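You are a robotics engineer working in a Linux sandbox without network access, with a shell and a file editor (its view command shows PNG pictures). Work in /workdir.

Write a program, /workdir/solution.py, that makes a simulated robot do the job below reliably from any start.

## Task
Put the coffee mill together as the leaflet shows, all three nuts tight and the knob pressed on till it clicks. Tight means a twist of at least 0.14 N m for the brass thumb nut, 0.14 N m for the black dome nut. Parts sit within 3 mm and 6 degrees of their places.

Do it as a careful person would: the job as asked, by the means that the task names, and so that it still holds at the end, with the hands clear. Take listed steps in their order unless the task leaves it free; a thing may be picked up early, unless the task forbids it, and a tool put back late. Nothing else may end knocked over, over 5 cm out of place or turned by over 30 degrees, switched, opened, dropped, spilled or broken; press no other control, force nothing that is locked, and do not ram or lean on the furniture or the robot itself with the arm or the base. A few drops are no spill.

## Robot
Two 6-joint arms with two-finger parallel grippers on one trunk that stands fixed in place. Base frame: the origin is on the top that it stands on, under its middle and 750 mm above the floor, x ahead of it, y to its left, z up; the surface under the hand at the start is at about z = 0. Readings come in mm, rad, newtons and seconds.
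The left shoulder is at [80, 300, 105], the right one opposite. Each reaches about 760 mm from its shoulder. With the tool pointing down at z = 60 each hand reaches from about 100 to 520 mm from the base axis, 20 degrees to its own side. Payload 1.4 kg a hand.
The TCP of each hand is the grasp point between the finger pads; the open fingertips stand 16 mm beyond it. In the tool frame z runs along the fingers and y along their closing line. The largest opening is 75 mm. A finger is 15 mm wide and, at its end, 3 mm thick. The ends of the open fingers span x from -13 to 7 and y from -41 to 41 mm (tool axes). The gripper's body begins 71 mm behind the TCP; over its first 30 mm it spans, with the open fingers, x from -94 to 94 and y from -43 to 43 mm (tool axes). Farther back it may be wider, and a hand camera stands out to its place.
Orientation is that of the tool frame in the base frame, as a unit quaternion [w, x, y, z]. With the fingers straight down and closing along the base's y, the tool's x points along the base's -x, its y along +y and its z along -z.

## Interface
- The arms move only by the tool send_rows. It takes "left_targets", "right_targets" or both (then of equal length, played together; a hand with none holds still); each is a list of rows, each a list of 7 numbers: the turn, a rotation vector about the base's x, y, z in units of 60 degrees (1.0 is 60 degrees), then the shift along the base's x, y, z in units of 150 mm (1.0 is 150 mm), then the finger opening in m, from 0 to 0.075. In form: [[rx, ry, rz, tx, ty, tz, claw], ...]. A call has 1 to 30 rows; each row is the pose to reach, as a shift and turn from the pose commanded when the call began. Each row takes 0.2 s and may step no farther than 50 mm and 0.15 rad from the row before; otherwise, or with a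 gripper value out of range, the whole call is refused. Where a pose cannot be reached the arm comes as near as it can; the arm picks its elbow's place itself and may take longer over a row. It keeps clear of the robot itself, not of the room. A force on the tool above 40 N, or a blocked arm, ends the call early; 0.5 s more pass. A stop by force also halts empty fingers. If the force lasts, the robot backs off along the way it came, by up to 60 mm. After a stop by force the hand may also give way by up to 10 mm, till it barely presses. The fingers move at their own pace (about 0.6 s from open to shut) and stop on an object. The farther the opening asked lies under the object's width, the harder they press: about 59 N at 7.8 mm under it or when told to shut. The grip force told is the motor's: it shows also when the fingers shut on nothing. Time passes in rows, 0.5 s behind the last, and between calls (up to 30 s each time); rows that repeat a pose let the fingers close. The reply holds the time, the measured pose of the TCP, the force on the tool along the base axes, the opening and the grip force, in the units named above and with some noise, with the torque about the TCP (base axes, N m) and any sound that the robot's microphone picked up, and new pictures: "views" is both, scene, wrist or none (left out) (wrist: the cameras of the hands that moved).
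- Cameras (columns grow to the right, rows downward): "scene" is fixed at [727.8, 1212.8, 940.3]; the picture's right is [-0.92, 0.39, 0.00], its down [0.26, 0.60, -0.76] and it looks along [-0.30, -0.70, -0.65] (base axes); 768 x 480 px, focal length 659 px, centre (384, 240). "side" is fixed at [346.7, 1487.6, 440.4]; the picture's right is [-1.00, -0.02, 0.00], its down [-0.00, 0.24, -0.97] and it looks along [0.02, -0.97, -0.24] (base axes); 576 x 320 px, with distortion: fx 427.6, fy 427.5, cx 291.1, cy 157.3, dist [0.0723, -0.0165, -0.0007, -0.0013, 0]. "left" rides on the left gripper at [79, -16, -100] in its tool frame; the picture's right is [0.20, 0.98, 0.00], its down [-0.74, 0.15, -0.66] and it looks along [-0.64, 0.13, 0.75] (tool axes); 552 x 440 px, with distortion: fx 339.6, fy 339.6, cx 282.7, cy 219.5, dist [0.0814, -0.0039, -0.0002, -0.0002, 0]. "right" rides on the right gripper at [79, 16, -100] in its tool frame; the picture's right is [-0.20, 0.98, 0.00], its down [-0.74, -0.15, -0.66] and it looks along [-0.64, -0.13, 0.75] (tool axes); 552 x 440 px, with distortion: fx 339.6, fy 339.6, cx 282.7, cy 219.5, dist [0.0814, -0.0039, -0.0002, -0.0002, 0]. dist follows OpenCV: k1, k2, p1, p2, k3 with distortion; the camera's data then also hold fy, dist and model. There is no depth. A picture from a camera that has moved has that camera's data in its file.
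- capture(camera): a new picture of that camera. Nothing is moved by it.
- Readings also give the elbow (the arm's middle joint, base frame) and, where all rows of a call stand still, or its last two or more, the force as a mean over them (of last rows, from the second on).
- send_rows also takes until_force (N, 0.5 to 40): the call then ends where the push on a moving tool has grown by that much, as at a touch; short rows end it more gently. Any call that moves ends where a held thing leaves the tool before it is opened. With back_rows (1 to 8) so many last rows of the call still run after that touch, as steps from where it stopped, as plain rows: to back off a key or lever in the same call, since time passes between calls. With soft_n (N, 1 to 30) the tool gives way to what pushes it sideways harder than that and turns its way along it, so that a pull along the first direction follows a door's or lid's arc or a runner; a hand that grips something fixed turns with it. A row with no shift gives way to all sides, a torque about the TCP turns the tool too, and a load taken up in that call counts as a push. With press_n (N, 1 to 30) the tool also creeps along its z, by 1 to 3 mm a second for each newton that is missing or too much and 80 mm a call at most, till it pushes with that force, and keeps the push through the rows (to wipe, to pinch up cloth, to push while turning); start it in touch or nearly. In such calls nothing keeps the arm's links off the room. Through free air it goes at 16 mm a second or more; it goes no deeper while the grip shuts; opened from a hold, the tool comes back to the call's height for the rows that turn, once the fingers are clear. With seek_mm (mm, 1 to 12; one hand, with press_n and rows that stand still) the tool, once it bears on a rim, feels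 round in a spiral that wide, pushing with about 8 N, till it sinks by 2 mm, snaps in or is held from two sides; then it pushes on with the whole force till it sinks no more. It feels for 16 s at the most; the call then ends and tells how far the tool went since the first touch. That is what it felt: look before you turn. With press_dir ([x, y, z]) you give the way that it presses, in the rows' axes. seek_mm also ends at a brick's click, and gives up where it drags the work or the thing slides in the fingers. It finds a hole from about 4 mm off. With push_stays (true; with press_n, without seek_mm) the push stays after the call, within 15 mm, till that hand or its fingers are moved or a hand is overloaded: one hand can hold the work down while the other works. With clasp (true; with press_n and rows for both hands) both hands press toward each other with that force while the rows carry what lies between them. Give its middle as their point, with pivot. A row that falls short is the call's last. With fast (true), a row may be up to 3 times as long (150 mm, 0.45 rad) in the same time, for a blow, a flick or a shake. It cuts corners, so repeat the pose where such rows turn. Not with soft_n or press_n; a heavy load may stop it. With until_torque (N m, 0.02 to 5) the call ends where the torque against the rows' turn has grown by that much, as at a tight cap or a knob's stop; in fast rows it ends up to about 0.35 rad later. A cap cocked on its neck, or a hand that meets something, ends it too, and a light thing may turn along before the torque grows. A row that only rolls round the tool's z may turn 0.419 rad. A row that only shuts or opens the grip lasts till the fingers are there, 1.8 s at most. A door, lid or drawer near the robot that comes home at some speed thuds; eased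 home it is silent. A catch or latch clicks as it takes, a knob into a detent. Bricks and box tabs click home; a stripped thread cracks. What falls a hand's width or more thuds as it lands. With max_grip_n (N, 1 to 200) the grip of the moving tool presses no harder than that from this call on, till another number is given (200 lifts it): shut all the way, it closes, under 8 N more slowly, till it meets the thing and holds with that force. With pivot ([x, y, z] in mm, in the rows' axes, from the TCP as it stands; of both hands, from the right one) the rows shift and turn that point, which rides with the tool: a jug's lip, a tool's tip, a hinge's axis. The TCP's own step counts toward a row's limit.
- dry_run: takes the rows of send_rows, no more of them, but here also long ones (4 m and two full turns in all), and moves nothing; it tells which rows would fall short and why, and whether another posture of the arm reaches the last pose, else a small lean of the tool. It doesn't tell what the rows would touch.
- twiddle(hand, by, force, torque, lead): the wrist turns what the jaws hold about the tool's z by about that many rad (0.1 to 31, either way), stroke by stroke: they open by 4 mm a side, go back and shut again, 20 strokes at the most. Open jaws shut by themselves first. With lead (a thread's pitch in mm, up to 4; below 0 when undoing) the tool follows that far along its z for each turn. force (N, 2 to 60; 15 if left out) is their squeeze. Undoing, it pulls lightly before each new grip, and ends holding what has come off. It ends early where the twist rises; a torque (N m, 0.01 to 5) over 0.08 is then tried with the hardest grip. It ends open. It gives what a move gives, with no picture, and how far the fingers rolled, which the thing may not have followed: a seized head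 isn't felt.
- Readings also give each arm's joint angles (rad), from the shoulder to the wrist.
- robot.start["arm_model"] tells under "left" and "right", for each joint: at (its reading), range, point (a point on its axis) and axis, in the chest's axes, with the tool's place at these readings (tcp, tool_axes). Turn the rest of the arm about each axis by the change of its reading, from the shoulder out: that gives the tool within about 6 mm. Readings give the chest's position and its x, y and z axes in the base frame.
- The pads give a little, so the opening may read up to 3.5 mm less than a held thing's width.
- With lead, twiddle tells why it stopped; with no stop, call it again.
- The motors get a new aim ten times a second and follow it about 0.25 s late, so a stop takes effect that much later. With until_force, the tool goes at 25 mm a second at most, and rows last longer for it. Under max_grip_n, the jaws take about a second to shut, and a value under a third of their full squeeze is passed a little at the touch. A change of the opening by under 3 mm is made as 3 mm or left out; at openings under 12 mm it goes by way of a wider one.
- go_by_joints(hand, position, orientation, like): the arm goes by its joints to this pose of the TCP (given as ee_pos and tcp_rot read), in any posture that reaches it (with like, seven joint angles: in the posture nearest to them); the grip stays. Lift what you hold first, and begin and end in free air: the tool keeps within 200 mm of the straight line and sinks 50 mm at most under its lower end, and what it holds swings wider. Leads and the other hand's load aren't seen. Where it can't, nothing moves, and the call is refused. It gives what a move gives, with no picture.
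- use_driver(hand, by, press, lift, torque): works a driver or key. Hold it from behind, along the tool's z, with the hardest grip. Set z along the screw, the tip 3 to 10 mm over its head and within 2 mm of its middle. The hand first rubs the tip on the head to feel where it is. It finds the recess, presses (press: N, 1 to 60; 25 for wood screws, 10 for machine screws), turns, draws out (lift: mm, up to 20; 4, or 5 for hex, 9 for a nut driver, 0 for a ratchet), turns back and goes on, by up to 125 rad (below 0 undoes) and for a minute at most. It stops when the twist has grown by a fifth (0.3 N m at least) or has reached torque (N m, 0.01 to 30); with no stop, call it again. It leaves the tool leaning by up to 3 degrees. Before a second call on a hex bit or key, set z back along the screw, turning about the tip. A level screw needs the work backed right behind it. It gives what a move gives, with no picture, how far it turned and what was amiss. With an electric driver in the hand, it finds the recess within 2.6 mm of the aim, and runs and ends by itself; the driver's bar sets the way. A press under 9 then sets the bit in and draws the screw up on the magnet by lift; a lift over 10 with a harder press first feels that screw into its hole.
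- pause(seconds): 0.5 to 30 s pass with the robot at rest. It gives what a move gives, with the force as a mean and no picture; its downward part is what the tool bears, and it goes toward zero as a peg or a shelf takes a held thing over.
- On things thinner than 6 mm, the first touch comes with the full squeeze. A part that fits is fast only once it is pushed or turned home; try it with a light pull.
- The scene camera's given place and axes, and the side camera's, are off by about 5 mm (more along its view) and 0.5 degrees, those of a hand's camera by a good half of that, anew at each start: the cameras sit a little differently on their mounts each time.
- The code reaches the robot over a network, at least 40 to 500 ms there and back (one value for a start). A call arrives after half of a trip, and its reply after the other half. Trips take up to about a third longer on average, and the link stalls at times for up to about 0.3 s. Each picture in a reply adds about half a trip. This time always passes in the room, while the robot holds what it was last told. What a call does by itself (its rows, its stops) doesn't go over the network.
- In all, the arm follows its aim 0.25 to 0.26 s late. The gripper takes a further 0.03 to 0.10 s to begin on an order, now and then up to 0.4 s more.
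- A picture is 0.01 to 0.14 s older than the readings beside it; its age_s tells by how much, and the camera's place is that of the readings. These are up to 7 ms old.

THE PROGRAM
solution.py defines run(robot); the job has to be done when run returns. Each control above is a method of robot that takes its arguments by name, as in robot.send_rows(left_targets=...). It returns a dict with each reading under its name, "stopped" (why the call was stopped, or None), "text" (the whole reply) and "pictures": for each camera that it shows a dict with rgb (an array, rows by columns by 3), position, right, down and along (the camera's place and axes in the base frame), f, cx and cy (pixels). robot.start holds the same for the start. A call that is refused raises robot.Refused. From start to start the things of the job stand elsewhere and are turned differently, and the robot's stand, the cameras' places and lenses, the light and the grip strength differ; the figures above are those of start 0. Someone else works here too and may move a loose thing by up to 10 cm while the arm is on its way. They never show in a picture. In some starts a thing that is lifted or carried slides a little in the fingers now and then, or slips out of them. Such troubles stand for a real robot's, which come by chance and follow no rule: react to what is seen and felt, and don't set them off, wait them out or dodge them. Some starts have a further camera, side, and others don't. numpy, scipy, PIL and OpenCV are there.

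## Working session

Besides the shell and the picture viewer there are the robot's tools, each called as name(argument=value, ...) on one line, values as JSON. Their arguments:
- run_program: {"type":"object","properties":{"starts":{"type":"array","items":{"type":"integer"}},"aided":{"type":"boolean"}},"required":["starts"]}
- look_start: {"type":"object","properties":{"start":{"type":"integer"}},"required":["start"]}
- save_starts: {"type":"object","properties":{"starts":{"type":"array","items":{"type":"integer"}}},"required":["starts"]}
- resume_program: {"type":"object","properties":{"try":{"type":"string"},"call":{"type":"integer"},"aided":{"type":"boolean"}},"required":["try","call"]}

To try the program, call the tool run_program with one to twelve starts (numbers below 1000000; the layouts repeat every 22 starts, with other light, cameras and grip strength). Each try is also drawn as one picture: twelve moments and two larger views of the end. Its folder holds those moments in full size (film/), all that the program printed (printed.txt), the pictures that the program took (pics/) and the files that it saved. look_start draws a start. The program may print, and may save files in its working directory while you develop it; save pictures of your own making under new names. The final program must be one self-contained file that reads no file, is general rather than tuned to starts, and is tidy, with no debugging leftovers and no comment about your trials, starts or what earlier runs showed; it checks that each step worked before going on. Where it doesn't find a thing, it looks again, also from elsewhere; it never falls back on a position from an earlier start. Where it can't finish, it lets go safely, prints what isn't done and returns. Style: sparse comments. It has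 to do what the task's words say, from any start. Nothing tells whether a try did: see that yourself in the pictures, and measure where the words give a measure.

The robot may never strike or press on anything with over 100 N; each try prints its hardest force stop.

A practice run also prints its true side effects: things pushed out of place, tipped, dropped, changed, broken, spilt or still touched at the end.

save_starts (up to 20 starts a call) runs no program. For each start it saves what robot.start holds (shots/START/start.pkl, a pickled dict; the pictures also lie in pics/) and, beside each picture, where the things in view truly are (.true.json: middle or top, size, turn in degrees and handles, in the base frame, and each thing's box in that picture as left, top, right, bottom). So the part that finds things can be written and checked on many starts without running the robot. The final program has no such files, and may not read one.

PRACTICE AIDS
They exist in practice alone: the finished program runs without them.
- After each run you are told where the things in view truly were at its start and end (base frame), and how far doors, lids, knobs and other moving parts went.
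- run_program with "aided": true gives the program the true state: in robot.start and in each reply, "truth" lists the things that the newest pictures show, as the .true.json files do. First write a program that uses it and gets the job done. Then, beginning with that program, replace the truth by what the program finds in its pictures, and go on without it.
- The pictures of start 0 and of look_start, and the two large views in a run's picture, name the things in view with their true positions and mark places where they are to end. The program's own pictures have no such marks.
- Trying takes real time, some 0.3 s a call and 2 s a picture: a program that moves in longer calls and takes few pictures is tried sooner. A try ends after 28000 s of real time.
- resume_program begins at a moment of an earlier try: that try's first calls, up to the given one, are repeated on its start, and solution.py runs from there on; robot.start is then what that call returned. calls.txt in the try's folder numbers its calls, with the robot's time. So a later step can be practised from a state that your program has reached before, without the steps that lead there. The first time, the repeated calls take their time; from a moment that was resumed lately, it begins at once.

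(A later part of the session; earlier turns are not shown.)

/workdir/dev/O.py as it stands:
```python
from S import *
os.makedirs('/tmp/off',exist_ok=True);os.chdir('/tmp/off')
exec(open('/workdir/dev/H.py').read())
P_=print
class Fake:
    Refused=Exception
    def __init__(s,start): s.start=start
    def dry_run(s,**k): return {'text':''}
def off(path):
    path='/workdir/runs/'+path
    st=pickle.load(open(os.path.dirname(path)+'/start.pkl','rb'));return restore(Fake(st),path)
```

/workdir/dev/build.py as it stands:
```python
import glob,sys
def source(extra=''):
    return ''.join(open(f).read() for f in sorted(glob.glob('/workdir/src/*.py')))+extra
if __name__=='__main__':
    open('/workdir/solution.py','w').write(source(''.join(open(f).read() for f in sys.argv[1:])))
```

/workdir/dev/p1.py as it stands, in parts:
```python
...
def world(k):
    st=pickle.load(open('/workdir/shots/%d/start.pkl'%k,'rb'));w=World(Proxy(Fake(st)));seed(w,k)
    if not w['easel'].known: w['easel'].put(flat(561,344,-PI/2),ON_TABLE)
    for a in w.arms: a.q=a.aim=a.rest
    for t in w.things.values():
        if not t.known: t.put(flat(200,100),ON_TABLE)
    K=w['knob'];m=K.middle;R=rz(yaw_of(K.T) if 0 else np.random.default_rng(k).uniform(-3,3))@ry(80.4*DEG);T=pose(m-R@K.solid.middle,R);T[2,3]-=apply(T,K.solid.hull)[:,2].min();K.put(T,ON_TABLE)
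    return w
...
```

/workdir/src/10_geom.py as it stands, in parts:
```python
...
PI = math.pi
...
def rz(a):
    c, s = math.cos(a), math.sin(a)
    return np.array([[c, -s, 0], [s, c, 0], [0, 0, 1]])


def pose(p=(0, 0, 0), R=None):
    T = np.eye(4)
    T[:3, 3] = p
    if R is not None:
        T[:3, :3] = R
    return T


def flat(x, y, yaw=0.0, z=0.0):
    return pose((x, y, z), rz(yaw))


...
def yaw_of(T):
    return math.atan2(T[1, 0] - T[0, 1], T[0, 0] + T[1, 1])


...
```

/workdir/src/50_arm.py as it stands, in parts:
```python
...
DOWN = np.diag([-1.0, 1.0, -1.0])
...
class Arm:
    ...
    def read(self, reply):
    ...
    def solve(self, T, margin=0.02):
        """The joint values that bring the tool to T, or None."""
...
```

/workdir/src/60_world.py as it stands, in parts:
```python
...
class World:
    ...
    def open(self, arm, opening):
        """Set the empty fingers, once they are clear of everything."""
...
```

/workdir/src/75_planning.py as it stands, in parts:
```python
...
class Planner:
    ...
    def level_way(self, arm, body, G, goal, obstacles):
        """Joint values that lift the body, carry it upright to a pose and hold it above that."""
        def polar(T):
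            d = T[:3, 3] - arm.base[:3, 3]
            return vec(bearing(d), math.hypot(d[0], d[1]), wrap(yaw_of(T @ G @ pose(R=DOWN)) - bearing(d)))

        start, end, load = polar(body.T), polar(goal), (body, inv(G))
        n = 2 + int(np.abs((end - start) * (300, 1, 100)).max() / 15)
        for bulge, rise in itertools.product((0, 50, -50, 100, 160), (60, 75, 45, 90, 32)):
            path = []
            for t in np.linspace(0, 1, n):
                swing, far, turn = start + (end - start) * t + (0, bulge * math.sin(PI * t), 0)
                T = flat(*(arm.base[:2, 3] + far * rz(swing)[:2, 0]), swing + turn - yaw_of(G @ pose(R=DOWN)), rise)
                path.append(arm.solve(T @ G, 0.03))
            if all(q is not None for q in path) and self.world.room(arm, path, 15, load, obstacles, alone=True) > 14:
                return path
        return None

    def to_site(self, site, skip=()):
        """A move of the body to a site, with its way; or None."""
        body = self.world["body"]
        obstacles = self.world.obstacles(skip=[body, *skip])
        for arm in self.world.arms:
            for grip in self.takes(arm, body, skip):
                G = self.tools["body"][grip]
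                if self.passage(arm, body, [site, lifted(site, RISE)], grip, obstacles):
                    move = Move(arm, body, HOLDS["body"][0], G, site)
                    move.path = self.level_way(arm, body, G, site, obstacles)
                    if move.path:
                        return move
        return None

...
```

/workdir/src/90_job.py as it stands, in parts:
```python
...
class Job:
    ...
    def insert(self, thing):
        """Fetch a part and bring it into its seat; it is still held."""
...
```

```bash
cd /workdir && cat src/80_handling.py; cat dev/x10.py dev/F0.py
```

```text
# ---------------------------------------------------------------- fitting a held part

SPOTS = np.array([(x, y) for x in np.arange(-4, 4.1, 0.25) for y in np.arange(-4, 4.1, 0.25)])


class Fitting:
    """A held part on its way to its seat. Heights and offsets count from the seat, in its frame."""

    def __init__(self, world, move, seat=None):
        self.world, self.arm, self.thing, self.goal = world, move.arm, move.thing, move.goal
        self.seat = seat or SEATS[self.thing.name]
        self.parent, self.depth = world[self.seat.parent], 9.0 if self.seat.level else 4.5
        self.spot, self.turn, self.doubt, self.drift = vec(*self.seat.spot), 0.0, 1.0, np.zeros(2)

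    def offset(self):
        return twist(self.parent.T @ self.goal @ self.seat.frame, self.thing.T @ self.seat.frame)

    def tool_at(self, height, spot=None, turn=0.0):
        place = flat(*(self.spot if spot is None else spot), self.turn + turn, height)
        return self.parent.T @ self.goal @ self.seat.frame @ place @ inv(self.thing.node.T @ self.seat.frame)

    def joints(self, height, spot=None, rise=0.0, turn=0.0):
        q = self.arm.nearest(lifted(self.tool_at(height, spot, turn), rise), 10 if height > self.seat.clear else 5)
        if q is None:
            raise Stuck(f"the {self.thing.name} cannot be brought to its place")
        return q

    def touched(self, height):
        U = (self.parent.tool() @ (self.goal @ self.seat.frame)).inverse() @ self.thing.tool() @ self.seat.frame
        self.world.belief.tell(U, pose(U.T[:3, 3] * (1, 1, 0) + height * UP, U.T[:3, :3]), (FREE, FREE, 0.5), FREE)

    def sink(self, height):
        """Aim the part at a height. Gives the height that it comes to."""
        now = self.offset()[2]
        self.arm.follow([self.joints(h) for h in np.linspace(now, height, 2 + int(abs(now - height) / 5))[1:]], 6)
        return self.offset()[2]

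    def peck(self, gate):
        """Try the likeliest spots on a rim in turn till the part sinks."""
        centre, play = vec(*self.seat.spot), self.seat.play
        spots = SPOTS * (1, 0.3 if self.seat.level else 1) + centre
        chance = np.exp(-0.5 * np.sum(SPOTS ** 2, 1) / self.doubt ** 2)
        near = cdist(spots, spots) < play + 0.3
        for _ in range(7):
            chance *= 1 - 0.85 * np.exp(-(np.linalg.norm(spots - self.offset()[:2], axis=1) / play) ** 4)
            spot = spots[np.argmax(near @ chance)]
            path = [self.joints(gate + h * self.depth, spot - self.drift) for h in (0.55, 0.55, -0.2, -1)]
            self.arm.follow([self.joints(gate + 0.55 * self.depth, self.offset()[:2])] + path)
            offset = self.offset()
            self.drift += 0.4 * (offset[:2] - spot)
            if offset[2] < gate - 0.4 * self.depth:
                self.spot = offset[:2]
                return True
        return False

    def rub(self, gate):
        """Slide and twirl a part that is already caught on the spindle to and fro, under a light push."""
        arm, point = self.arm, self.thing.node.T[:3, 3]
        twirl = (11 if self.thing.name == "crank" else 3) * DEG
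        for way in self.world.rng.uniform(0, PI) + vec(0, 1.9, 0.9, 2.6, 1.4):
            spot, rows = self.offset()[:2], []
            for push, turn in zip((1, 1, 0, -0.4, -0.7, -1, -1, 0, 0.4, 0.7, 1, 0), (1, 1, 0, -1, -1, 0) * 2):
                q = self.joints(gate - 0.3, spot, turn=turn * twirl)
                rows.append(q + arm.yielded(q, 3 * push * rz(way)[:, 0] - 2 * UP, point))
            arm.play(rows)
            if self.offset()[2] < gate - 1.6:
                self.spot = self.offset()[:2] / 2
                return True
        return False

    def pass_gate(self, gate):
        arm, above = self.arm, gate + 0.7 * self.depth
        caught = self.seat.parent == "spindle" and gate < self.seat.gates[0]
        if self.offset()[2] > above + 2:
            arm.line(self.tool_at(above), 10)
            self.world.watch(arm, self.parent)
        if self.offset()[2] > gate + 1:
            arm.settle(self.tool_at(min(above, self.offset()[2])), 0.6, (self.thing.node.T @ self.seat.frame)[:3, 3],
                       counts=(1, 1, 1 if self.seat.level else 0.2))
        square = caught and self.thing.name == "crank"
        for self.turn in vec(*(0, 25, -25, 0, 45) if square else (0, 0, 1, -1, 0)) * DEG + self.turn:
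            if self.sink(gate - self.depth) < gate - 0.45 * self.depth:
                return True
            self.world.watch(arm, self.parent)
            if self.offset()[2] < gate - 0.7 * self.depth:
                return True
            if abs(self.offset()[2] - gate) < 3:
                self.touched(gate)
            if caught and self.rub(gate) or not square and self.peck(gate):
                return True
            self.doubt *= 1.35
            arm.follow([self.joints(above, self.offset()[:2])])
            self.world.watch(arm, self.parent)
        return False

    def lower(self):
        """Bring the part in as far as it goes by itself."""
        seat, arm = self.seat, self.arm
        self.world.travel(arm, self.joints(seat.clear + 8, rise=RISE * seat.level))
        self.world.watch(arm, self.parent, True)
        if seat.level:
            arm.line(self.tool_at(seat.clear + 10))
            self.world.watch(arm, self.parent)
        for gate in seat.gates:
            if not self.pass_gate(gate):
                return False
        if seat.level:
            self.sink(seat.rest)
            arm.line(self.tool_at(seat.rest, (0, -1)), 6)
            return self.offset()[2] < seat.rest + 12
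        return any(self.sink(seat.rest - k * self.depth) < seat.rest + 2 for k in (0.9, 2))

    def withdraw(self):
        self.sink(self.seat.clear + 8)

    def press(self):
        """Push straight down, harder step by step, till the part clicks home."""
        arm, point, trim = self.arm, self.thing.node.T[:3, 3], np.zeros(6)
        self.spot = self.offset()[:2]
        for force in range(4, 37, 4):
            if self.snapped():
                break
            q = self.joints(self.offset()[2])
            trim += 0.6 * (q - arm.q)
            arm.play([q + trim + arm.yielded(q, -force * UP, point)], 10)
        arm.play([arm.q], 12)

    def snapped(self):
        return "snap" in self.arm.heard or "click" in self.arm.heard


# ---------------------------------------------------------------- turning a nut

TWIST = 0.2


class Turning:
    """Strokes of a hand about a nut's axis. Turns count anticlockwise; a tightening stroke goes from hi to lo."""

    def __init__(self, world, thing, arm, G, stroke):
        self.world, self.thing, self.arm, self.G, (self.hi, self.lo) = world, thing, arm, G, stroke
        self.opening, self.at = HOLDS[thing.kind][0].width + 12, self.hi
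        self.place = np.add(SEATS[thing.name].place, UP * POCKET * (thing.name == "dome"))

    def tool_at(self, turn, height=0.0):
        return self.world["body"].T @ pose(self.place + height * UP, rz(turn)) @ self.G

    def arc(self, start, end, height=0.0, pace=0.25):
        turns = np.linspace(start, end, 1 + math.ceil(abs(end - start) / pace))[1:]
        path = [self.arm.nearest(self.tool_at(turn, height), 3) for turn in turns]
        if any(q is None for q in path):
            raise Stuck(f"the {self.thing.name} cannot be turned")
        return path

    def enter(self):
        arm, world = self.arm, self.world
        world.open(arm, self.opening)
        for height, self.at in itertools.product((34, 26, 20), np.linspace(self.hi, self.lo, 6)):
            q = arm.solve(self.tool_at(self.at, height), 0.02)
            if q is not None and world.room(arm, [q], self.opening) > 2:
                break
        world.travel(arm, q, False)
        world.watch(arm, self.thing, True)
        arm.line(self.tool_at(self.at))
        world.watch(arm, self.thing)

    def stroke(self, start, end, force, pace=0.25, torque=None):
        """Go to `start` with open fingers and turn to `end` with this grip. False if the twist stopped the hand."""
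        arm = self.arm
        back = [arm.aim] + self.arc(self.at, start)
        arm.send(back + back[-1:] * 2, [self.opening] * (len(back) + 1) + [0], fast=True, max_grip_n=force)
        turn = self.arc(start, end, -1.0, pace)[:30]
        whole = arm.send(turn, fast=pace > 0.14, **({"until_torque": torque} if torque else {}))
        middle = (start + end) / 2
        self.at = middle + rotvec(arm.T[:3, :3] @ self.tool_at(middle)[:3, :3].T)[2]
        return whole

    def tighten(self):
        """Run the nut down in a light grip, then turn it slowly in a firm one till the twist keeps stopping it."""
        span, stops = self.hi - self.lo, 0
        for _ in range(math.ceil(7 * 2 * PI / span)):
            if not self.stroke(self.hi, self.lo, 15, torque=0.1):
                break
        for _ in range(math.ceil(7 * 2 * PI / span)):
            stops = 0 if self.stroke(self.hi, self.lo, 200, 0.12, TWIST) else stops + 1
            if stops > 2 and self.hi - self.at < 70 * DEG:
                return True
        return False

    def turn_by(self, angle):
        for part in np.diff(np.linspace(0, angle, 1 + math.ceil(abs(angle) / (self.hi - self.lo)))):
            start = min(max(self.at, self.lo - min(part, 0)), self.hi - max(part, 0))
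            self.stroke(start, start + part, 27)
        self.arm.jaws(self.opening)

    def leave(self):
        self.arm.jaws(self.opening)
        self.world.rise(self.arm, 32)


advance0=Job.advance
def advance(s):
    w=s.world
    if not hasattr(s,'ck0'): s.ck0=1;ck(w,'survey',s)
    n=next((n for n in ('body',*SEATS) if not w[n].done),'end');r=advance0(s);ck(w,n,s);return r
Job.advance=advance
def attempt(s,action):
    import traceback
    try: action();return True
    except (Stuck,s.world.robot.Refused) as e:
        P_('!! TROUBLE',repr(e),'call',s.world.robot.n,' '.join(f.name for f in traceback.extract_tb(e.__traceback__) if f.name not in('g','attempt')));print(e);return False
Job.attempt=attempt
def run(robot):
    job=make_job(robot,globals().get('RESUME'))
    try: job.run()
    finally: save_arm()
    P_('crank error',job.crank_error()/DEG);print('t',job.world.robot.last['time_s'])
# ---- stub finder (truth) and tracing
def tr(cls,name,show=lambda s,r,*a,**k:''):
    f=getattr(cls,name)
    def g(s,*a,**k):
        r=f(s,*a,**k)
        try: x=show(s,r,*a,**k)
        except Exception as e: x='?'+repr(e)
        if x is not None: P_(' ',name,x)
        return r
    setattr(cls,name,g)
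def pol(w,T): d=T[:3,3]-w.left.base[:3,3];return '%d/%d/%d'%(math.hypot(*d[:2]),bearing(d)/DEG,yaw_of(T)/DEG)
def mv(m): return m and '%s %s w%.0f lean%.0f q%s'%(m.thing.name,m.arm.name,m.hold.width,math.acos(-m.G[2,2])/DEG,m.arm.solve(m.thing.T@m.G,0))
tr(Planner,'to_seat',lambda s,r,t:mv(r) or 'none '+t.name)
tr(Planner,'to_spot',lambda s,r,t,*a:r and mv(r)+' to '+pol(s.world,r.goal)+' tilt%d'%(tilt_of(r.goal)/DEG) or 'none '+t.name)
tr(Planner,'choose_site',lambda s,r:(r,pol(s.world,s.world['body'].T),pol(s.world,s.site)))
tr(Job,'take',lambda s,r,m:(r,m.thing.name,m.arm.width,'level %.1f/%.1f'%(min(apply(inv(m.hold.frame)@inv(m.thing.T)@m.arm.T,[(-5.4,0,TIP),(5.9,0,TIP)])[:,2]),m.hold.level),'call',s.world.robot.n,'t',s.world.robot.last['time_s'],versus(s.world,m.thing.name)))
tr(Planner,'raking',lambda s,r,t,*a:r and (t.name,pol(s.world,t.T),r[1],'lean',math.acos(-r[2][2,2])/DEG,r[2][:3,3],r[3]))
tr(Job,'put',lambda s,r,m:(m.thing.name,f6(twist(m.goal,m.thing.T)).round(1),versus(s.world,m.thing.name)))
tr(Job,'seated',lambda s,r,a,t,*k:(r,t.name,t.node.T[:3,3]-SEATS[t.name].place,'tilt %.1f'%(tilt_of(t.node.T)/DEG),versus(s.world,t.name)))
tr(Fitting,'sink',lambda s,r,h:'%.1f %s F%s'%(h,f6(s.offset()).round(1),s.arm.force))
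tr(Fitting,'peck',lambda s,r,g:(g,r,f6(s.offset()).round(1)))
tr(Fitting,'press',lambda s,r:(s.snapped(),f6(s.offset()).round(1)))
tr(Turning,'stroke',lambda s,r,a,b,f,*k,**kk:'%d>%d at %d f%s %s tq %.2f w%.1f'%(a/DEG,b/DEG,s.at/DEG,f,r,s.arm.torque[2],s.arm.width))
tr(Fitting,'rub',lambda s,r,g,*a:(g,r,f6(s.offset()).round(1)))
tr(Turning,'tighten',lambda s,r:(r,s.thing.name,s.arm.name,s.G[2,2]))
def truth_of(w,t,m):
    c=[x for x in w.robot.truth or [] if TRUE.get(x['name'])==t.kind];x=min(c,key=lambda x:norm(x['centre']-m),default=None)
    return x and ((m-x['centre']).round(0),x['yaw'],x['tilt'])
tr(Finder,'note',lambda s,r,t,f,c:(t.name,'worth %.2f'%f.worth,t.middle.round(0),'yaw %.0f tilt %.0f'%(yaw_of(t.T)/DEG,tilt_of(t.T)/DEG),truth_of(s.world,t,t.middle)))
tr(Finder,'inspect',lambda s,r,t,p,*a:None if t.known else ('NOTHING',t.name,p.round(0),truth_of(s.world,t,p),s.world.robot.n))
tr(Finder,'turn',lambda s,r,t,a:a)
tr(Finder,'recognise',lambda s,r,a,t,*k:None if t.known else (t.name,r and round(r.worth,2),s.world.robot.n))
tr(Finder,'face',lambda s,r,t:('yaw %.0f'%(yaw_of(t.T)/DEG),truth_of(s.world,t,t.middle)))
tr(Finder,'in_seat',lambda s,r,t,st:r and (t.name,t.node.T[:3,3]-st.place,yaw_of(t.node.T)/DEG) or None)
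tr(Finder,'follow_up',lambda s,r,v,n:(n,[t.name for t in s.lost()],s.world.robot.n,'real %.0f'%(time.time()-s.world.robot.t0)))
tr(Job,'point_crank',lambda s,r:s.crank_error()/DEG)
tr(Job,'free_crank',lambda s,r,*a:s.crank_error()/DEG)
tr(Thing,'lose',lambda s,r,p:('LOST',s.name,p.round(0)))
def ck(w,name,job):
    S=dict(n=w.robot.n,cov=w.belief.cov,nodes=[(n.T,n.total) for n in w.belief.nodes],site=job.planner.site,table=w.table,fast={k:(t.fast,t.hint) for k,t in w.things.items()},
      things={k:(t.parent and t.parent.name,t.known,t.done,t.slack) for k,t in w.things.items()},
      arms=[(a.q,a.aim,a.bias,a.visited,a.opening,a.held and a.held.name,(a.held_width,a.load)) for a in w.arms])
    pickle.dump(S,open('ck_%s.pkl'%name.replace(' ',''),'wb'));save_arm(); P_('== CK',name,'call',w.robot.n,'t',w.robot.last['time_s'],'real %.0f'%(time.time()-w.robot.t0))
def make_job(robot,path=None):
    if path:
        w=restore(robot,path);S=pickle.load(open(path,'rb'));job=Job.__new__(Job);job.world=w;job.planner=Planner(w);job.finder=Finder(w);job.planner.site,w.table=S['site'],S['table'];job.undo={};job.troubles=job.pointings=0;job.surveyed=True;w.wake=lambda a:None
        for k,(f,h) in S.get('fast',{}).items(): w[k].fast,w[k].hint=f,h
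    else:
        pickle.dump(robot.start,open('start.pkl','wb'));job=Job(Proxy(robot))
    return job
```

```bash
cd /workdir && cat dev/ed.py && python - <<'E'
import sys;sys.path.insert(0,'dev')
from ed import *
f='src/75_planning.py'
s=open(f).read()
a=s.index("        for bulge, rise in itertools.product((0, 50, -50, 100, 160)")
b=s.index("    def to_site(self")
s=s[:a]+'''        best, most = None, 8.0
        for bulge, rise in itertools.product((0, 50, -50, 100, 160), (60, 75, 45, 90, 32)):
            stations = start + np.outer(np.linspace(0, 1, n), end - start)
            stations[:, 1] += bulge * np.sin(np.linspace(0, PI, n))
            poses = (flat(*(arm.base[:2, 3] + far * rz(swing)[:2, 0]), swing + turn - yaw_of(G @ pose(R=DOWN)), rise)
                     for swing, far, turn in stations)
            path = list(itertools.takewhile(lambda q: q is not None, (arm.solve(T @ G, 0.03) for T in poses)))
            room = self.world.room(arm, path, 15, load, obstacles, alone=True) if len(path) == n else 0
            if room > 14:
                return path
            if room > most:
                best, most = path, room
        return best

'''+s[b:]
open(f,'w').write(s)
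E
cd dev && (OMP_NUM_THREADS=1 timeout 560 python p1.py 8 2 13 16 19 1 > /tmp/p1a.txt 2>&1 &) ; cd /workdir/dev; OMP_NUM_THREADS=1 timeout 560 python p1.py 9 4 6 7 11 > /tmp/p1b.txt 2>&1; cat /tmp/p1a.txt /tmp/p1b.txt
```

```text
def sub(f,a,b):
    f='/workdir/'+f;s=open(f).read(); assert s.count(a)==1,(f,a,s.count(a)); open(f,'w').write(s.replace(a,b))
def between(f,a,b,new):
    f='/workdir/'+f;s=open(f).read(); i=s.index(a); j=s.index(b,i) if b else len(s); open(f,'w').write(s[:i]+new+s[j:])
8 site 173/25/149>300/-45/135 t10 dr:l11 ri:l6 sp:r24 [l hopper>524/30/59] ho:l24 nu:l42 (l142) nu:l18 (l180) li:r24 wh:l36 cr:l18 do:l18 (l150) [l knob>296/-71/-104L] [r knob>420/-90/-165] kn:r29 t31
2 site 334/-12/-42>360/-14/-135 t7 dr:l11 ri:l6 sp:l18 [l hopper>335/26/90] ho:l29 nu:l11 (l150) [l nut 2>465/14/-165] nu:l11 (l127) li:l24 FAIL wheel cr:l18 do:l42 (l127) [l knob>443/8/-171L] [l knob>247/14/-75] kn:l24 t27
13 site 328/-24/138>340/-29/135 t7 dr:l11 ri:l6 sp:l18 [l hopper>465/14/75] ho:l24 nu:l18 (l165) nu:l18 (l195) li:l24 wh:l18 cr:l18 do:l18 (l142) kn:l29 t17
16 site 353/-24/3>340/-22/-15 t8 dr:l11 ri:l11 sp:l18 ho:l24 nu:l11 (l172) nu:l36 (l135) li:l24 wh:l18 cr:l18 do:l18 (l142) [l knob>198/4/53L] [l knob>420/0/0] kn:l29 t24
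19 site 303/-9/-149> t5 dr:l0 ri:l11 sp:l18 [l hopper>417/21/45] ho:l24 nu:l24 (l135) nu:l18 (l150) li:l18 wh:l18 cr:l11 do:l24 (l127) FAIL knob t19
9 site 360/-50/57>360/-50/119 t8 dr:l18 ri:l11 sp:l18 ho:l29 FAIL nut 1 (l157) nu:l24 (l187) li:l24 wh:l24 cr:l18 do:l36 (l142) kn:l29 t20
4 site 170/16/-79>260/13/-15 t6 dr:l6 ri:l29 sp:l11 ho:l24 nu:l11 (l210) nu:l11 (l90) li:l18 wh:l18 cr:l18 do:l18 (l142) kn:l29 t16
6 site 178/66/163>359/-46/-45 t5 dr:l11 ri:l11 sp:l18 ho:l24 nu:l18 (l180) nu:l29 (l142) li:l24 wh:r24 FAIL crank do:l24 (l142) [l knob>192/-80/-91L] [l knob>257/-76/-91L] kn:r29 t23
7 site 239/10/75>260/-6/165 t5 dr:l6 ri:l6 sp:l11 ho:l24 nu:l11 (l150) nu:l11 (l187) li:l18 wh:l18 cr:l18 do:l18 (l142) [l knob>173/48/73L] [l knob>416/59/59] kn:l29 t21
11 site 196/32/158>280/14/14 t46 [l crank>342/74/-90] dr:l11 ri:l11 sp:l18 ho:l24 nu:l11 (l180) nu:l11 (l142) li:l18 wh:l18 cr:l18 do:l18 (l142) kn:l29 t56
```

```bash
cd /workdir && cat src/78_finder.py
```

```text
# ---------------------------------------------------------------- looking for what is lost

SURE = 0.45
ON_BLOCK = spread((0.4, 0.4, 0.1), (0.5, 0.5, 3))
ASIDE = (1.1, -0.5), (-0.4, 0.8), (2.1, -1.6)


class Finder:
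    """Finds things in pictures of the whole table and makes sure of each from close by."""

    def __init__(self, world):
        self.world, self.tried, self.views, eye = world, [], [], world.scene.T
        self.centre = eye[:3, 3] - eye[:3, 2] * eye[2, 3] / eye[2, 2]

    def lost(self):
        return [t for t in self.world.things.values() if not t.known]

    def survey(self):
        self.find_lost()
        self.square(self.world["body"])
        self.face(self.world["body"])

    def find_lost(self):
        world, self.tried, self.views = self.world, [], []
        for thing in self.lost():
            seats = [SEATS[thing.name]] + [STAND] * (thing.name == "spindle") if thing.name in SEATS else []
            if thing.hint is not None and not thing.known and not any(self.in_seat(thing, seat) for seat in seats):
                self.inspect(thing, thing.hint, 150)
        for n, view in enumerate(self.overviews() if self.lost() else ()):
            self.follow_up(view, n)
            if not self.lost():
                return
        if self.lost():
            raise Stuck("not found: " + ", ".join(t.name for t in self.lost()))

    def overviews(self):
        """The scene camera's pictures with the arms swung aside, the close ones taken so far, then patch by patch."""
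        world = self.world
        for swings in ASIDE:
            for arm, swing in zip(world.arms, swings):
                world.travel(arm, RAISED + (swing, 0, 0, 0, 0, 0), False)
            yield View(world, Picture(world.robot.capture(camera="scene")["pictures"]["scene"]))
        yield from self.views[:12]
        patches = np.array([(x, y, 0) for x in np.arange(-3, 4) * 190 for y in np.arange(-3, 4) * 190]) + self.centre
        patches = patches[world.beyond_table(patches) < 170] if world["easel"].known else []
        near = next((t.hint for t in self.lost() if t.hint is not None), self.centre)
        for patch in sorted(patches, key=lambda p: norm(p - near)):
            arm = self.approach(patch, -UP, 340, world.things.values())
            if arm:
                yield View(world, world.snap(arm), arm)

    def follow_up(self, view, n):
        """Inspect the places where a picture seems to show lost things; the later it is, the less sure they may be."""
        world = self.world
        if not world["easel"].known:
            fits = view.boards(world["easel"], self.centre, 560, 8)
            if not fits or fits[0].worth < 0.6 - 0.2 * min(n, 2):
                return
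            self.note(world["easel"], fits[0], view.source())
        for thing in self.lost():
            if thing.known or thing.name == "spindle" and not world["block"].known:
                continue
            centre = world["body"].middle if world["body"].known else self.centre
            fits = view.sightings(thing, centre, 450 if thing.name == "body" else 680, 6)
            for fit in fits:
                fit.worth -= max(norm(fit.spot - centre) - 450, 0) / 1000
            for fit in sorted(fits, key=lambda f: -f.worth)[:3]:
                if fit.worth > max(0.3 - 0.06 * n, 0.15) and not thing.known and self.vacant(thing, fit.spot):
                    self.inspect(thing, fit.spot, 70)
            if thing.known and not view.arm:
                world.measure(view.pic, view.source, thing)

    def vacant(self, thing, spot):
        return all(t.solid.distance(apply(inv(t.T), [spot]))[0] > 6 for t in self.world.things.values()
                   if t.known and not t.on(thing))

    def approach(self, point, wish, far, skip=()):
        """Bring a hand's camera before a point. Gives the arm, or None."""
        world = self.world
        for arm in sorted(world.arms, key=lambda a: norm(point - a.base[:3, 3]) - 250 * (a is world.left)):
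            if norm(point - arm.base[:3, 3]) < 950:
                world.park(world.other(arm))
                q = world.vantage(arm, point, wish, far, skip)
                if q is not None:
                    world.travel(arm, q)
                    return arm
        return None

    def inspect(self, thing, spot, reach):
        """Look at a place from close by, and again from elsewhere as long as something like the thing shows there."""
        if any(other is thing and norm(spot - place) < 30 for other, place in self.tried):
            return
        self.tried.append((thing, spot))
        start = self.world.rng.uniform(0, 2 * PI)
        for n in range(4):
            arm = self.approach(spot, rz(start + 2.4 * n) @ (0.4, 0, -1), 150 + reach / 2 + thing.solid.radius,
                                [t for t in self.world.things.values() if t.on(thing)])
            fit = arm and self.recognise(arm, thing, spot, reach, SURE - 0.03 * n)
            if thing.known or not fit or fit.worth < 0.18 + 0.05 * n:
                return
            spot, reach = fit.spot, 70

    def recognise(self, arm, thing, spot, reach, sure):
        """Note the lost things that fit near a spot better than any like them. Gives the sought one's best fit."""
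        world = self.world
        pic = world.snap(arm)
        for other in world.near(spot) + [world["easel"]]:
            world.measure(pic, arm.camera, other, arm)
        view, kinds = View(world, pic, arm), {}
        self.views.append(view)
        for other in sorted(world.things.values(), key=lambda t: (t is not thing, t.known)):
            searched = other.hint is not None or other.name not in ("spindle", "easel")
            if other is thing or searched and not other.done and 0.45 < other.solid.radius / thing.solid.radius < 2.2:
                kinds.setdefault(other.kind, other)
        fits, taken, rest = [(fit, t) for t in kinds.values() for fit in view.closely(t, spot, reach)], [], []
        for fit, other in sorted(fits, key=lambda f: -f[0].worth - 0.002 * f[1].solid.radius):
            if any(norm(fit.spot - p) < r for p, r in taken) or not self.vacant(other, fit.spot):
                continue
            if fit.worth > sure:
                taken.append((fit.spot, other.solid.radius))
                if not other.known:
                    self.note(other, fit, arm.camera())
                    if other.name == "block" and not world["spindle"].known:
                        self.mount_spindle(pic, arm)
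            elif other is thing:
                rest.append(fit)
        return best_of(rest)

    def note(self, thing, fit, camera):
        if thing.name == "body" and thing.hint is not None:
            thing.lay(flat(*fit.place[:2, 3], yaw_of(thing.T) + wrap(yaw_of(fit.place) - yaw_of(thing.T), PI / 2)), 10)
        else:
            thing.lay(fit.place, 40)
            self.world.belief.update(camera.inverse() @ thing.tool(), fit.T, *fit.blunted())
        self.world.mark_table()

    def mount_spindle(self, pic, arm):
        spindle, block = self.world["spindle"], self.world["block"]
        spindle.put(pose(STAND.place), ON_BLOCK, block, ON_BLOCK)
        if not self.world.measure(pic, arm.camera, spindle, arm, need=0.45):
            spindle.lose(block.middle)

    def square(self, body):
        """Give the body a quarter turn in the belief if its studs and notches show better that way."""
        world, marks = self.world, []
        arm = self.approach(apply(body.T, PLATE * UP), -UP, 240, [body])
        pic = arm and world.snap(arm)
        fit = arm and world.sight(pic, arm, body)
        if not fit:
            body.lose(body.middle)
            body.hint = None
            raise Stuck("the body cannot be made out")
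        for T in (fit.T, fit.T @ flat(0, 0, PI / 2)):
            line = Outline(pic, body.solid, T, world.screens(arm.camera().T, arm, body), 1500)
            inner = (line.P[:, 2] > POCKET) & (np.abs(line.P[:, :2]).max(1) < 58)
            marks.append(line.weight[inner] @ (line.equations(T, 1.5)[2][inner] - 0.35))
        if marks[1] > marks[0]:
            self.turn(body, PI / 2)

    def turn(self, body, angle):
        self.world.belief.assign(body.node, body.node.value() @ flat(0, 0, angle))
        self.world.belief.loosen(body.node, ON_TABLE)

    def face(self, body):
        """Turn the body round in the belief if the wall with the dark opening proves to be the other one."""
        world, votes = self.world, []
        strips = np.array([[(s * x, 0, z) for s in (1, -1) for x in xs for z in (32, 38, 44)]
                           for xs in ((50, 53, 56), (38, 40.5, 43))], float)
        for side in (-1, 1, -1, 1):
            out = body.T[:3, 1] * side
            arm = len(votes) < 2 and self.approach(apply(body.T, (0, 75 * side, 35)), -out - 0.9 * UP, 230)
            if arm:
                pic = world.snap(arm)
                fit = world.sight(pic, arm, body)
                P = strips + (0, 65 * side, 0)
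                if fit and unit(inv(fit.T)[:3, 3] - P[0, 0])[1] * side > 0.3:
                    C = apply(fit.T, P)
                    seen = pic.within(pic.project(C))
                    for solid, T, grow in world.screens(arm.camera().T, arm, body):
                        seen &= ~solid.hides(apply(inv(T), C.reshape(-1, 3)), inv(T)[:3, 3], grow).reshape(seen.shape)
                    if seen.sum(1).min() > 6:
                        light = pic.sample(pic.tone, pic.project(C)).mean(2)
                        votes.append(side * (light[0, seen[0]].mean() - light[1, seen[1]].mean() - 0.12))
        if not votes:
            raise Stuck("the body's front cannot be made out")
        if sum(votes) > 0:
            self.turn(body, PI)

    def in_seat(self, thing, seat):
        """Look for a part in a seat and on the way into it."""
        world, parent = self.world, self.world[seat.parent]
        if not parent.known or not parent.done and seat is not STAND:
            return False
        spot = apply(parent.T @ pose(seat.place), thing.solid.middle * (thing.name != "crank"))
        if norm((thing.hint - spot)[:2]) > 40 + thing.solid.radius:
            return False
        out = parent.T[:3, 1] if seat.level else rz(world.rng.uniform(0, 2 * PI))[:, 0]
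        arm = self.approach(spot, 0.6 * out - UP, 200, [t for t in world.things.values() if t.on(parent.root)])
        if not arm:
            return False
        pic, found = world.snap(arm), []
        world.sight(pic, arm, parent.root)
        U, loose = arm.camera().inverse() @ parent.tool(), adjoint(seat.frame)
        loose, screens = loose @ spread((1.5, 1.5, 6), (3, 3, 6)) @ loose.T, world.screens(arm.camera().T, arm, thing)
        for height, turn in itertools.product(np.arange(0, seat.gates[0], 11), TURNS if thing.name == "crank" else [0]):
            V = U @ (pose(seat.place) @ seat.frame @ flat(0, 0, turn, height) @ inv(seat.frame))
            fit = locate(pic, thing.solid, V.T, world.belief.spread(V) + loose, screens, world.rng)
            if fit and fit.part > 0.3 and fit.score > (SEEN + 0.1) * thing.solid.crisp:
                found.append((fit.score - 0.004 * fit.surprise, inv(U.T) @ fit.T))
        if found:
            T = max(found, key=lambda f: f[0])[1]
            thing.put(T, spread(1.0, 2.0), parent, LOOSE.get(thing.name, spread(1.0, 2.0)))
        return bool(found)
```

```bash
cd /workdir && python dev/build.py dev/H.py dev/F0.py dev/x10.py && wc -l solution.py && python -c "import solution"; cat dev/H.py; cat dev/lg.sh dev/tb.sh
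```

```text
2970 solution.py


# ================= dev harness
import pickle, time, os, builtins, sys
np.set_printoptions(precision=2, suppress=True, linewidth=220)
_log = open('log.txt', 'w')
def P_(*a): builtins.print(*a, file=_log, flush=True)
TRUE = {'coffee mill body':'body','grounds drawer':'drawer','ring burr':'ring','burr spindle':'spindle','copper hopper':'hopper','hopper lid':'lid','grind wheel':'wheel','steel crank':'crank','brass thumb nut':'nut','black dome nut':'dome','crank knob':'knob','leaflet':'easel','spindle block':'block'}
class Proxy:
    def __init__(s, robot, n=0): s._r=robot; s.start=robot.start; s.Refused=robot.Refused; s.n=n; s.truth=robot.start.get('truth'); s.t0=time.time(); s.last=None
    def __getattr__(s, k):
        f=getattr(s._r,k)
        def g(**kw):
            r=f(**kw); s.n+=1
            if r.get('truth'): s.truth=r['truth']
            if k not in('capture','dry_run'):
                s.last=r; h='right' if 'right_targets' in kw and 'left_targets' not in kw else kw.get('hand','left')
                extra=[l for l in r['text'].split('\n') if l!=r['stopped'] and not l.startswith(('stops so far','time_s','left_','right_','chest','left joints','right joints')) and l]
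                if VERBOSE or extra or r['stopped']: P_('  #%d %s t%.0f n%d'%(s.n,k[:4],r.get('time_s',0),len(kw.get(h+'_targets',[]))),h[0],r.get(h+'_ee_pos'),'F',r.get(h+'_mean force',r.get(h+'_force')),'T',r.get(h+'_torque'),'w',r.get(h+'_width'),r.get(h+'_grip_force'),r['stopped'] or '',*extra)
            return r
        return g
VERBOSE=False
def f6(d): return np.asarray(d)*[1,1,1,57.3,57.3,57.3]
def draw_(pic, items, name):
    im=(255*(pic.rgb[:,:,::-1]/255.)**.7).astype('uint8'); im=cv2.resize(im,None,fx=2,fy=2,interpolation=cv2.INTER_CUBIC)
    for uv,c in items:
        for u,v in (uv+.5)*2-.5: cv2.circle(im,(int(round(u)),int(round(v))),0,c,-1)
    if pic.size[0]==552: im=im[::-1,::-1]
    os.makedirs('o',exist_ok=True); cv2.imwrite('o/%s.jpg'%name,im,[1,90])
LAST=[None]
locate0=locate
def locate(*a):
    LAST[0]=f=locate0(*a);return f
measure0=World.measure
def measure(self,pic,camera,thing,arm=None,*a,**k):
    if not hasattr(pic,'n'): pic.n=self.robot.n; pic.items=[]
    before=inv(camera().T)@thing.T; W0=thing.node.T; f=measure0(self,pic,camera,thing,arm,*a,**k); T=inv(camera().T)@thing.T
    o=Outline(pic,thing.solid,T,self.screens(camera().T,arm,thing),1500)
    if len(o.P): pic.items.append((o.place(T)[0],(0,0,255) if f else (255,0,255))); draw_(pic,pic.items,'%04d'%pic.n)
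    if f: P_('   see#%d'%pic.n,thing.name,'s%.2f p%.2f'%(f.score,f.part),'inn',f6(twist(before,f.T)).round(1),'MOVED' if f.moved else '')
    elif LAST[0]: P_('   see#%d'%pic.n,thing.name,'FAILED %.2f p%.2f'%(LAST[0].score,o.shown/o.whole),f6(twist(before,LAST[0].T)).round(1))
    return f
World.measure=measure
def bbox_mid(t): return apply(t.T,t.solid.middle)
def versus(w,*names):
    for n in names:
        t=w[n]; c=[x for x in w.robot.truth or [] if TRUE.get(x['name'])==n.split()[0]]
        if c:
            x=min(c,key=lambda x:norm(x['centre']-bbox_mid(t))); P_('   truth',n,x['centre'],x['yaw'],x['tilt'],x['foot_top_z'],'est-true',(bbox_mid(t)-x['centre']).round(1),'yaw %.1f tilt %.1f'%(yaw_of(t.T)/DEG,tilt_of(t.T)/DEG))
def true_pose(x,solid):
    R=rz(x['yaw']*DEG)
    if TRUE[x['name']]=='knob' and x['tilt']>45: R=R@rx(KNOB_SIGN*x['tilt']*DEG) if KNOB_AXIS=='x' else R@ry(KNOB_SIGN*x['tilt']*DEG)
    T=pose(x['centre']-R@solid.middle,R)
    if x['tilt']<5 and x['foot_top_z'][0]<1: T[2,3]=0
    return T
KNOB_SIGN=1;KNOB_AXIS='y'
def seed(w,layout):
    sys.path.insert(0,'/workdir/dev'); import layouts; k=1
    for x in layouts.LAY[layout]:
        n=TRUE.get(x['name'])
        if n=='nut': n='nut %d'%k; k+=1
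        if n: w[n].put(true_pose(x,w[n].solid),spread((1,1,.1),(.1,.1,1)))
    T=w['spindle'].T; w['block'].put(flat(T[0,3],T[1,3],yaw_of(T)),spread((1,1,.1),(.1,.1,1))); w['spindle'].put(pose((0,0,14)),spread((.4,.4,.1),(.5,.5,3)),w['block'],spread((.4,.4,.1),(.5,.5,3)))
def ck(w,name,job=None):
    S=dict(n=w.robot.n,cov=w.belief.cov,nodes=[(n.T,n.total) for n in w.belief.nodes],fixed=list(w.fixed),
      things={k:(t.parent and t.parent.name,t.known,t.done,t.slack) for k,t in w.things.items()},
      arms=[(a.q,a.aim,a.bias,a.visited,a.opening,a.held and a.held.name,(a.held_width,a.load)) for a in w.arms])
    pickle.dump(S,open('ck_%s.pkl'%name,'wb'));save_arm(); P_('== CK',name,'call',w.robot.n,'real %.0f'%(time.time()-w.robot.t0))
def restore(robot,path):
    S=pickle.load(open(path,'rb')); r=Proxy(robot,S['n']); st=pickle.load(open(os.path.dirname(path)+'/start.pkl','rb')); pickle.dump(st,open('start.pkl','wb'))
    r.start=st; w=World(r); w.belief.cov=S['cov']
    for n,(T,x) in zip(w.belief.nodes,S['nodes']): n.T,n.total=T,x
    by={**w.things,'left':w.left,'right':w.right,None:None}
    for k,(p,kn,d,sl) in S['things'].items(): t=w[k]; t.parent,t.known,t.done,t.slack=by[p],kn,d,sl
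    for a,(q,aim,b,v,o,h,g) in zip(w.arms,S['arms']):
        if 'left_ee_pos' in robot.start: a.read(robot.start)
        else: a.width=max(o,20)
        a.q,a.aim,a.bias,a.visited,a.opening,a.held,(a.held_width,a.load)=q,aim,b,v,o,by[h],g
    return w
def fresh(robot):
    pickle.dump(robot.start,open('start.pkl','wb')); return World(Proxy(robot))

ARM=[]
send0=Arm.send
def send(self,aims,*a,**k):
    q0,a0=self.q,self.aim;ok=send0(self,aims,*a,**k);ARM.append((self.robot.n,self.name,q0,a0,np.array(aims),self.q,ok,self.held and self.held.name,self.force,k));return ok
Arm.send=send
def save_arm(): pickle.dump(ARM,open('arm.pkl','wb'))
def layout_of(robot):
    sys.path.insert(0,'/workdir/dev'); import layouts
    b=[x for x in robot.start['truth'] if x['name']=='coffee mill body'][0]
    return min(range(22),key=lambda k:min(norm(np.subtract(x['centre'],b['centre'])) for x in layouts.LAY[k] if x['name']==b['name']))
#!/bin/bash
# lg.sh run start n [all]
f=runs/$(printf %03d $1)_start$2/log.txt
if [ -n "$4" ]; then sed '/^Traceback/,$d' $f; else sed '/^Traceback/,$d' $f | grep -v "^   see.* s0"; fi | cut -c1-200 | tail -${3:-20}
sed -n '/^Traceback/,$p' $f | grep -E "^  File|Stuck|Error|Slipped" | sed -E 's/.*in //' | grep -v "^g$" | tr '\n' ' '; echo
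#!/bin/bash
# tb.sh run start n-th-trouble lines-before
f=runs/$(printf %03d $1)_start$2/log.txt
grep -v "^   see.* s0" $f | sed -E 's/ *stops so far.*//; s/the commanded pose is now the measured one//; s/np.float64//g; s/approached as far as the arm can: //' | grep -vE "^  #.* w [0-9.]+ [0-9.]+ *$" | awk -v n=$3 '{print} /^!! TROUBLE/{k++; if(k==n) exit}' | tail -${4:-8} | cut -c1-${5:-250}
```

run_program(starts=[266,270,273,283,272,276,264,267,269,278,281,285], aided=true)

```text
start 266: the program did not end by itself; ended at 53 s after 13 calls; force stops 0; side effects: none; picture: runs/030_start266/film.png
truly, at the start (base frame, mm): coffee mill body middle [387.0, 228.0, 47.0], turned -42.0 degrees; grounds drawer middle [258.0, 473.0, 21.0], turned -17.0 degrees; ring burr middle [96.0, 101.0, 11.0], turned -137.0 degrees; burr spindle middle [240.0, 168.0, 63.0], turned -126.0 degrees; copper hopper middle [669.0, 577.0, 23.0], turned 126.0 degrees; hopper lid middle [173.0, -49.0, 7.0], turned 123.0 degrees; grind wheel middle [-3.0, 228.0, 5.0], turned -61.0 degrees; steel crank middle [116.0, 407.0, 12.0], turned 155.0 degrees; brass thumb nut middle [480.0, 448.0, 8.0], turned -71.0 degrees; brass thumb nut middle [701.0, 433.0, 8.0], turned -168.0 degrees; black dome nut middle [313.0, 142.0, 10.0], turned -20.0 degrees; crank knob middle [508.0, 295.0, 13.0], turned 133.0 degrees; leaflet middle [598.0, 88.0, 133.0], turned -128.0 degrees; spindle block middle [240.0, 168.0, 7.0], turned -126.0 degrees
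truly, at the end (base frame, mm): coffee mill body middle [387.0, 228.0, 47.0], turned -42.0 degrees; grounds drawer middle [258.0, 473.0, 21.0], turned -17.0 degrees; ring burr middle [96.0, 101.0, 11.0], turned -137.0 degrees; burr spindle middle [240.0, 168.0, 63.0], turned -126.0 degrees; copper hopper middle [669.0, 577.0, 23.0], turned 126.0 degrees; hopper lid middle [173.0, -49.0, 7.0], turned 123.0 degrees; grind wheel middle [-3.0, 228.0, 5.0], turned -61.0 degrees; steel crank middle [116.0, 407.0, 12.0], turned 155.0 degrees; brass thumb nut middle [480.0, 448.0, 8.0], turned -71.0 degrees; brass thumb nut middle [701.0, 433.0, 8.0], turned -168.0 degrees; black dome nut middle [313.0, 142.0, 10.0], turned -20.0 degrees; crank knob middle [508.0, 295.0, 13.0], turned 133.0 degrees; spindle block middle [240.0, 168.0, 7.0], turned -126.0 degrees; leaflet middle [598.0, 88.0, 133.0], turned -128.0 degrees

start 270: the simulator could not run this start; take another

start 273: the program did not end by itself; ended at 152 s after 18 calls; force stops 0; side effects: none; picture: runs/030_start273/film.png
truly, at the start (base frame, mm): coffee mill body middle [290.0, 23.0, 47.0], turned 57.0 degrees; grounds drawer middle [405.0, 376.0, 21.0], turned -166.0 degrees; ring burr middle [230.0, 186.0, 11.0], turned -118.0 degrees; burr spindle middle [165.0, 109.0, 63.0], turned -138.0 degrees; copper hopper middle [520.0, 554.0, 23.0], turned 97.0 degrees; hopper lid middle [123.0, -113.0, 7.0], turned -47.0 degrees; grind wheel middle [378.0, 223.0, 5.0], turned 121.0 degrees; steel crank middle [88.0, 153.0, 12.0], turned -128.0 degrees; brass thumb nut middle [775.0, 386.0, 8.0], turned -32.0 degrees; brass thumb nut middle [606.0, 255.0, 8.0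], turned 168.0 degrees; black dome nut middle [103.0, 7.0, 10.0], turned -29.0 degrees; crank knob middle [580.0, 354.0, 13.0], turned -41.0 degrees; spindle block middle [165.0, 109.0, 7.0], turned -138.0 degrees; leaflet middle [554.0, -21.0, 133.0], turned -131.0 degrees; ring shelf middle [-92.0, -361.0, 6.0], turned -135.0 degrees
truly, at the end (base frame, mm): coffee mill body middle [290.0, 23.0, 47.0], turned 57.0 degrees; grounds drawer middle [405.0, 376.0, 21.0], turned -166.0 degrees; ring burr middle [230.0, 186.0, 11.0], turned -118.0 degrees; burr spindle middle [165.0, 109.0, 63.0], turned -138.0 degrees; copper hopper middle [520.0, 554.0, 23.0], turned 97.0 degrees; hopper lid middle [123.0, -113.0, 7.0], turned -47.0 degrees; grind wheel middle [378.0, 223.0, 5.0], turned 121.0 degrees; steel crank middle [88.0, 153.0, 12.0], turned -128.0 degrees; brass thumb nut middle [775.0, 386.0, 8.0], turned -32.0 degrees; brass thumb nut middle [606.0, 255.0, 8.0], turned 168.0 degrees; black dome nut middle [103.0, 7.0, 10.0], turned -29.0 degrees; crank knob middle [580.0, 354.0, 13.0], turned -41.0 degrees; spindle block middle [165.0, 109.0, 7.0], turned -138.0 degrees; leaflet middle [554.0, -21.0, 133.0], turned -131.0 degrees; ring shelf middle [-104.0, -200.0, 6.0], turned -135.0 degrees

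start 283: the simulator could not run this start; take another

start 272: the simulator could not run this start; take another

start 276: the program did not end by itself; ended at 50 s after 12 calls; force stops 0; side effects: none; picture: runs/030_start276/film.png
truly, at the start (base frame, mm): coffee mill body middle [245.0, 439.0, 47.0], turned -119.0 degrees; grounds drawer middle [271.0, 737.0, 21.0], turned -67.0 degrees; ring burr middle [348.0, 287.0, 11.0], turned 57.0 degrees; burr spindle middle [249.0, 263.0, 63.0], turned -120.0 degrees; copper hopper middle [64.0, 713.0, 23.0], turned 178.0 degrees; hopper lid middle [327.0, 47.0, 7.0], turned 90.0 degrees; grind wheel middle [226.0, -32.0, 5.0], turned 38.0 degrees; steel crank middle [123.0, 195.0, 12.0], turned 91.0 degrees; brass thumb nut middle [297.0, 628.0, 8.0], turned 61.0 degrees; brass thumb nut middle [185.0, 866.0, 8.0], turned 13.0 degrees; black dome nut middle [100.0, 430.0, 10.0], turned -42.0 degrees; crank knob middle [307.0, 918.0, 13.0], turned 110.0 degrees; leaflet middle [534.0, 280.0, 133.0], turned -81.0 degrees; ring shelf middle [341.0, -270.0, 6.0], turned -90.0 degrees; wooden pillar middle [228.0, -280.0, 60.0], turned -90.0 degrees; wooden pillar middle [228.0, -330.0, 60.0], turned -90.0 degrees
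truly, at the end (base frame, mm): coffee mill body middle [245.0, 439.0, 47.0], turned -119.0 degrees; grounds drawer middle [271.0, 737.0, 21.0], turned -67.0 degrees; ring burr middle [348.0, 287.0, 11.0], turned 57.0 degrees; burr spindle middle [249.0, 263.0, 63.0], turned -120.0 degrees; copper hopper middle [64.0, 713.0, 23.0], turned 178.0 degrees; hopper lid middle [327.0, 47.0, 7.0], turned 90.0 degrees; grind wheel middle [226.0, -32.0, 5.0], turned 38.0 degrees; steel crank middle [123.0, 195.0, 12.0], turned 91.0 degrees; brass thumb nut middle [297.0, 628.0, 8.0], turned 61.0 degrees; brass thumb nut middle [185.0, 866.0, 8.0], turned 13.0 degrees; black dome nut middle [100.0, 430.0, 10.0], turned -42.0 degrees; crank knob middle [307.0, 918.0, 13.0], turned 110.0 degrees; wooden pillar middle [228.0, -380.0, 60.0], turned -90.0 degrees; valve needle middle [202.0, -428.0, 62.0], turned -90.0 degrees; wooden pillar middle [176.0, -380.0, 60.0], turned -90.0 degrees; wooden pillar middle [228.0, -330.0, 60.0], turned -90.0 degrees

start 264: the program ran to its end; ended at 1081 s after 259 calls; force stops 0; side effects: none; picture: runs/030_start264/film.png
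truly, at the start (base frame, mm): coffee mill body middle [452.0, 196.0, 47.0], turned -42.0 degrees; grounds drawer middle [291.0, 322.0, 21.0], turned -68.0 degrees; ring burr middle [15.0, 135.0, 11.0], turned 83.0 degrees; burr spindle middle [188.0, 161.0, 63.0], turned -154.0 degrees; copper hopper middle [549.0, 561.0, 23.0], turned 9.0 degrees; hopper lid middle [96.0, -66.0, 7.0], turned -33.0 degrees; grind wheel middle [256.0, -2.0, 5.0], turned 45.0 degrees; steel crank middle [309.0, 98.0, 12.0], turned 171.0 degrees; brass thumb nut middle [690.0, 477.0, 8.0], turned -57.0 degrees; brass thumb nut middle [535.0, 265.0, 8.0], turned 50.0 degrees; black dome nut middle [209.0, 67.0, 10.0], turned 104.0 degrees; crank knob middle [470.0, 364.0, 13.0], turned 75.0 degrees; spindle block middle [188.0, 161.0, 7.0], turned -154.0 degrees; leaflet middle [609.0, 32.0, 133.0], turned -130.0 degrees
truly, at the end (base frame, mm): coffee mill body middle [452.0, 196.0, 47.0], turned -42.0 degrees; grounds drawer middle [434.0, 174.0, 31.0], turned -42.0 degrees; ring burr middle [451.0, 195.0, 73.0], turned 138.0 degrees; burr spindle middle [451.0, 195.0, 111.0], turned -128.0 degrees; copper hopper middle [549.0, 561.0, 23.0], turned 14.0 degrees; hopper lid middle [96.0, -66.0, 7.0], turned -33.0 degrees; grind wheel middle [256.0, -2.0, 5.0], turned 45.0 degrees; steel crank middle [117.0, 69.0, 12.0], turned 105.0 degrees; brass thumb nut middle [690.0, 477.0, 8.0], turned -57.0 degrees; brass thumb nut middle [535.0, 265.0, 8.0], turned 50.0 degrees; black dome nut middle [209.0, 67.0, 10.0], turned 104.0 degrees; crank knob middle [470.0, 364.0, 13.0], turned 75.0 degrees
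the body is not where it was
not found: body
not found: body
not found: body
not found: body
not found: body
Not in place: hopper, nut 1, nut 2, lid, wheel, crank, dome, knob
t 1080.6

start 267: the simulator could not run this start; take another

start 269: the simulator could not run this start; take another

start 278: the simulator could not run this start; take another

start 281: the simulator could not run this start; take another

start 285: the simulator could not run this start; take another
```

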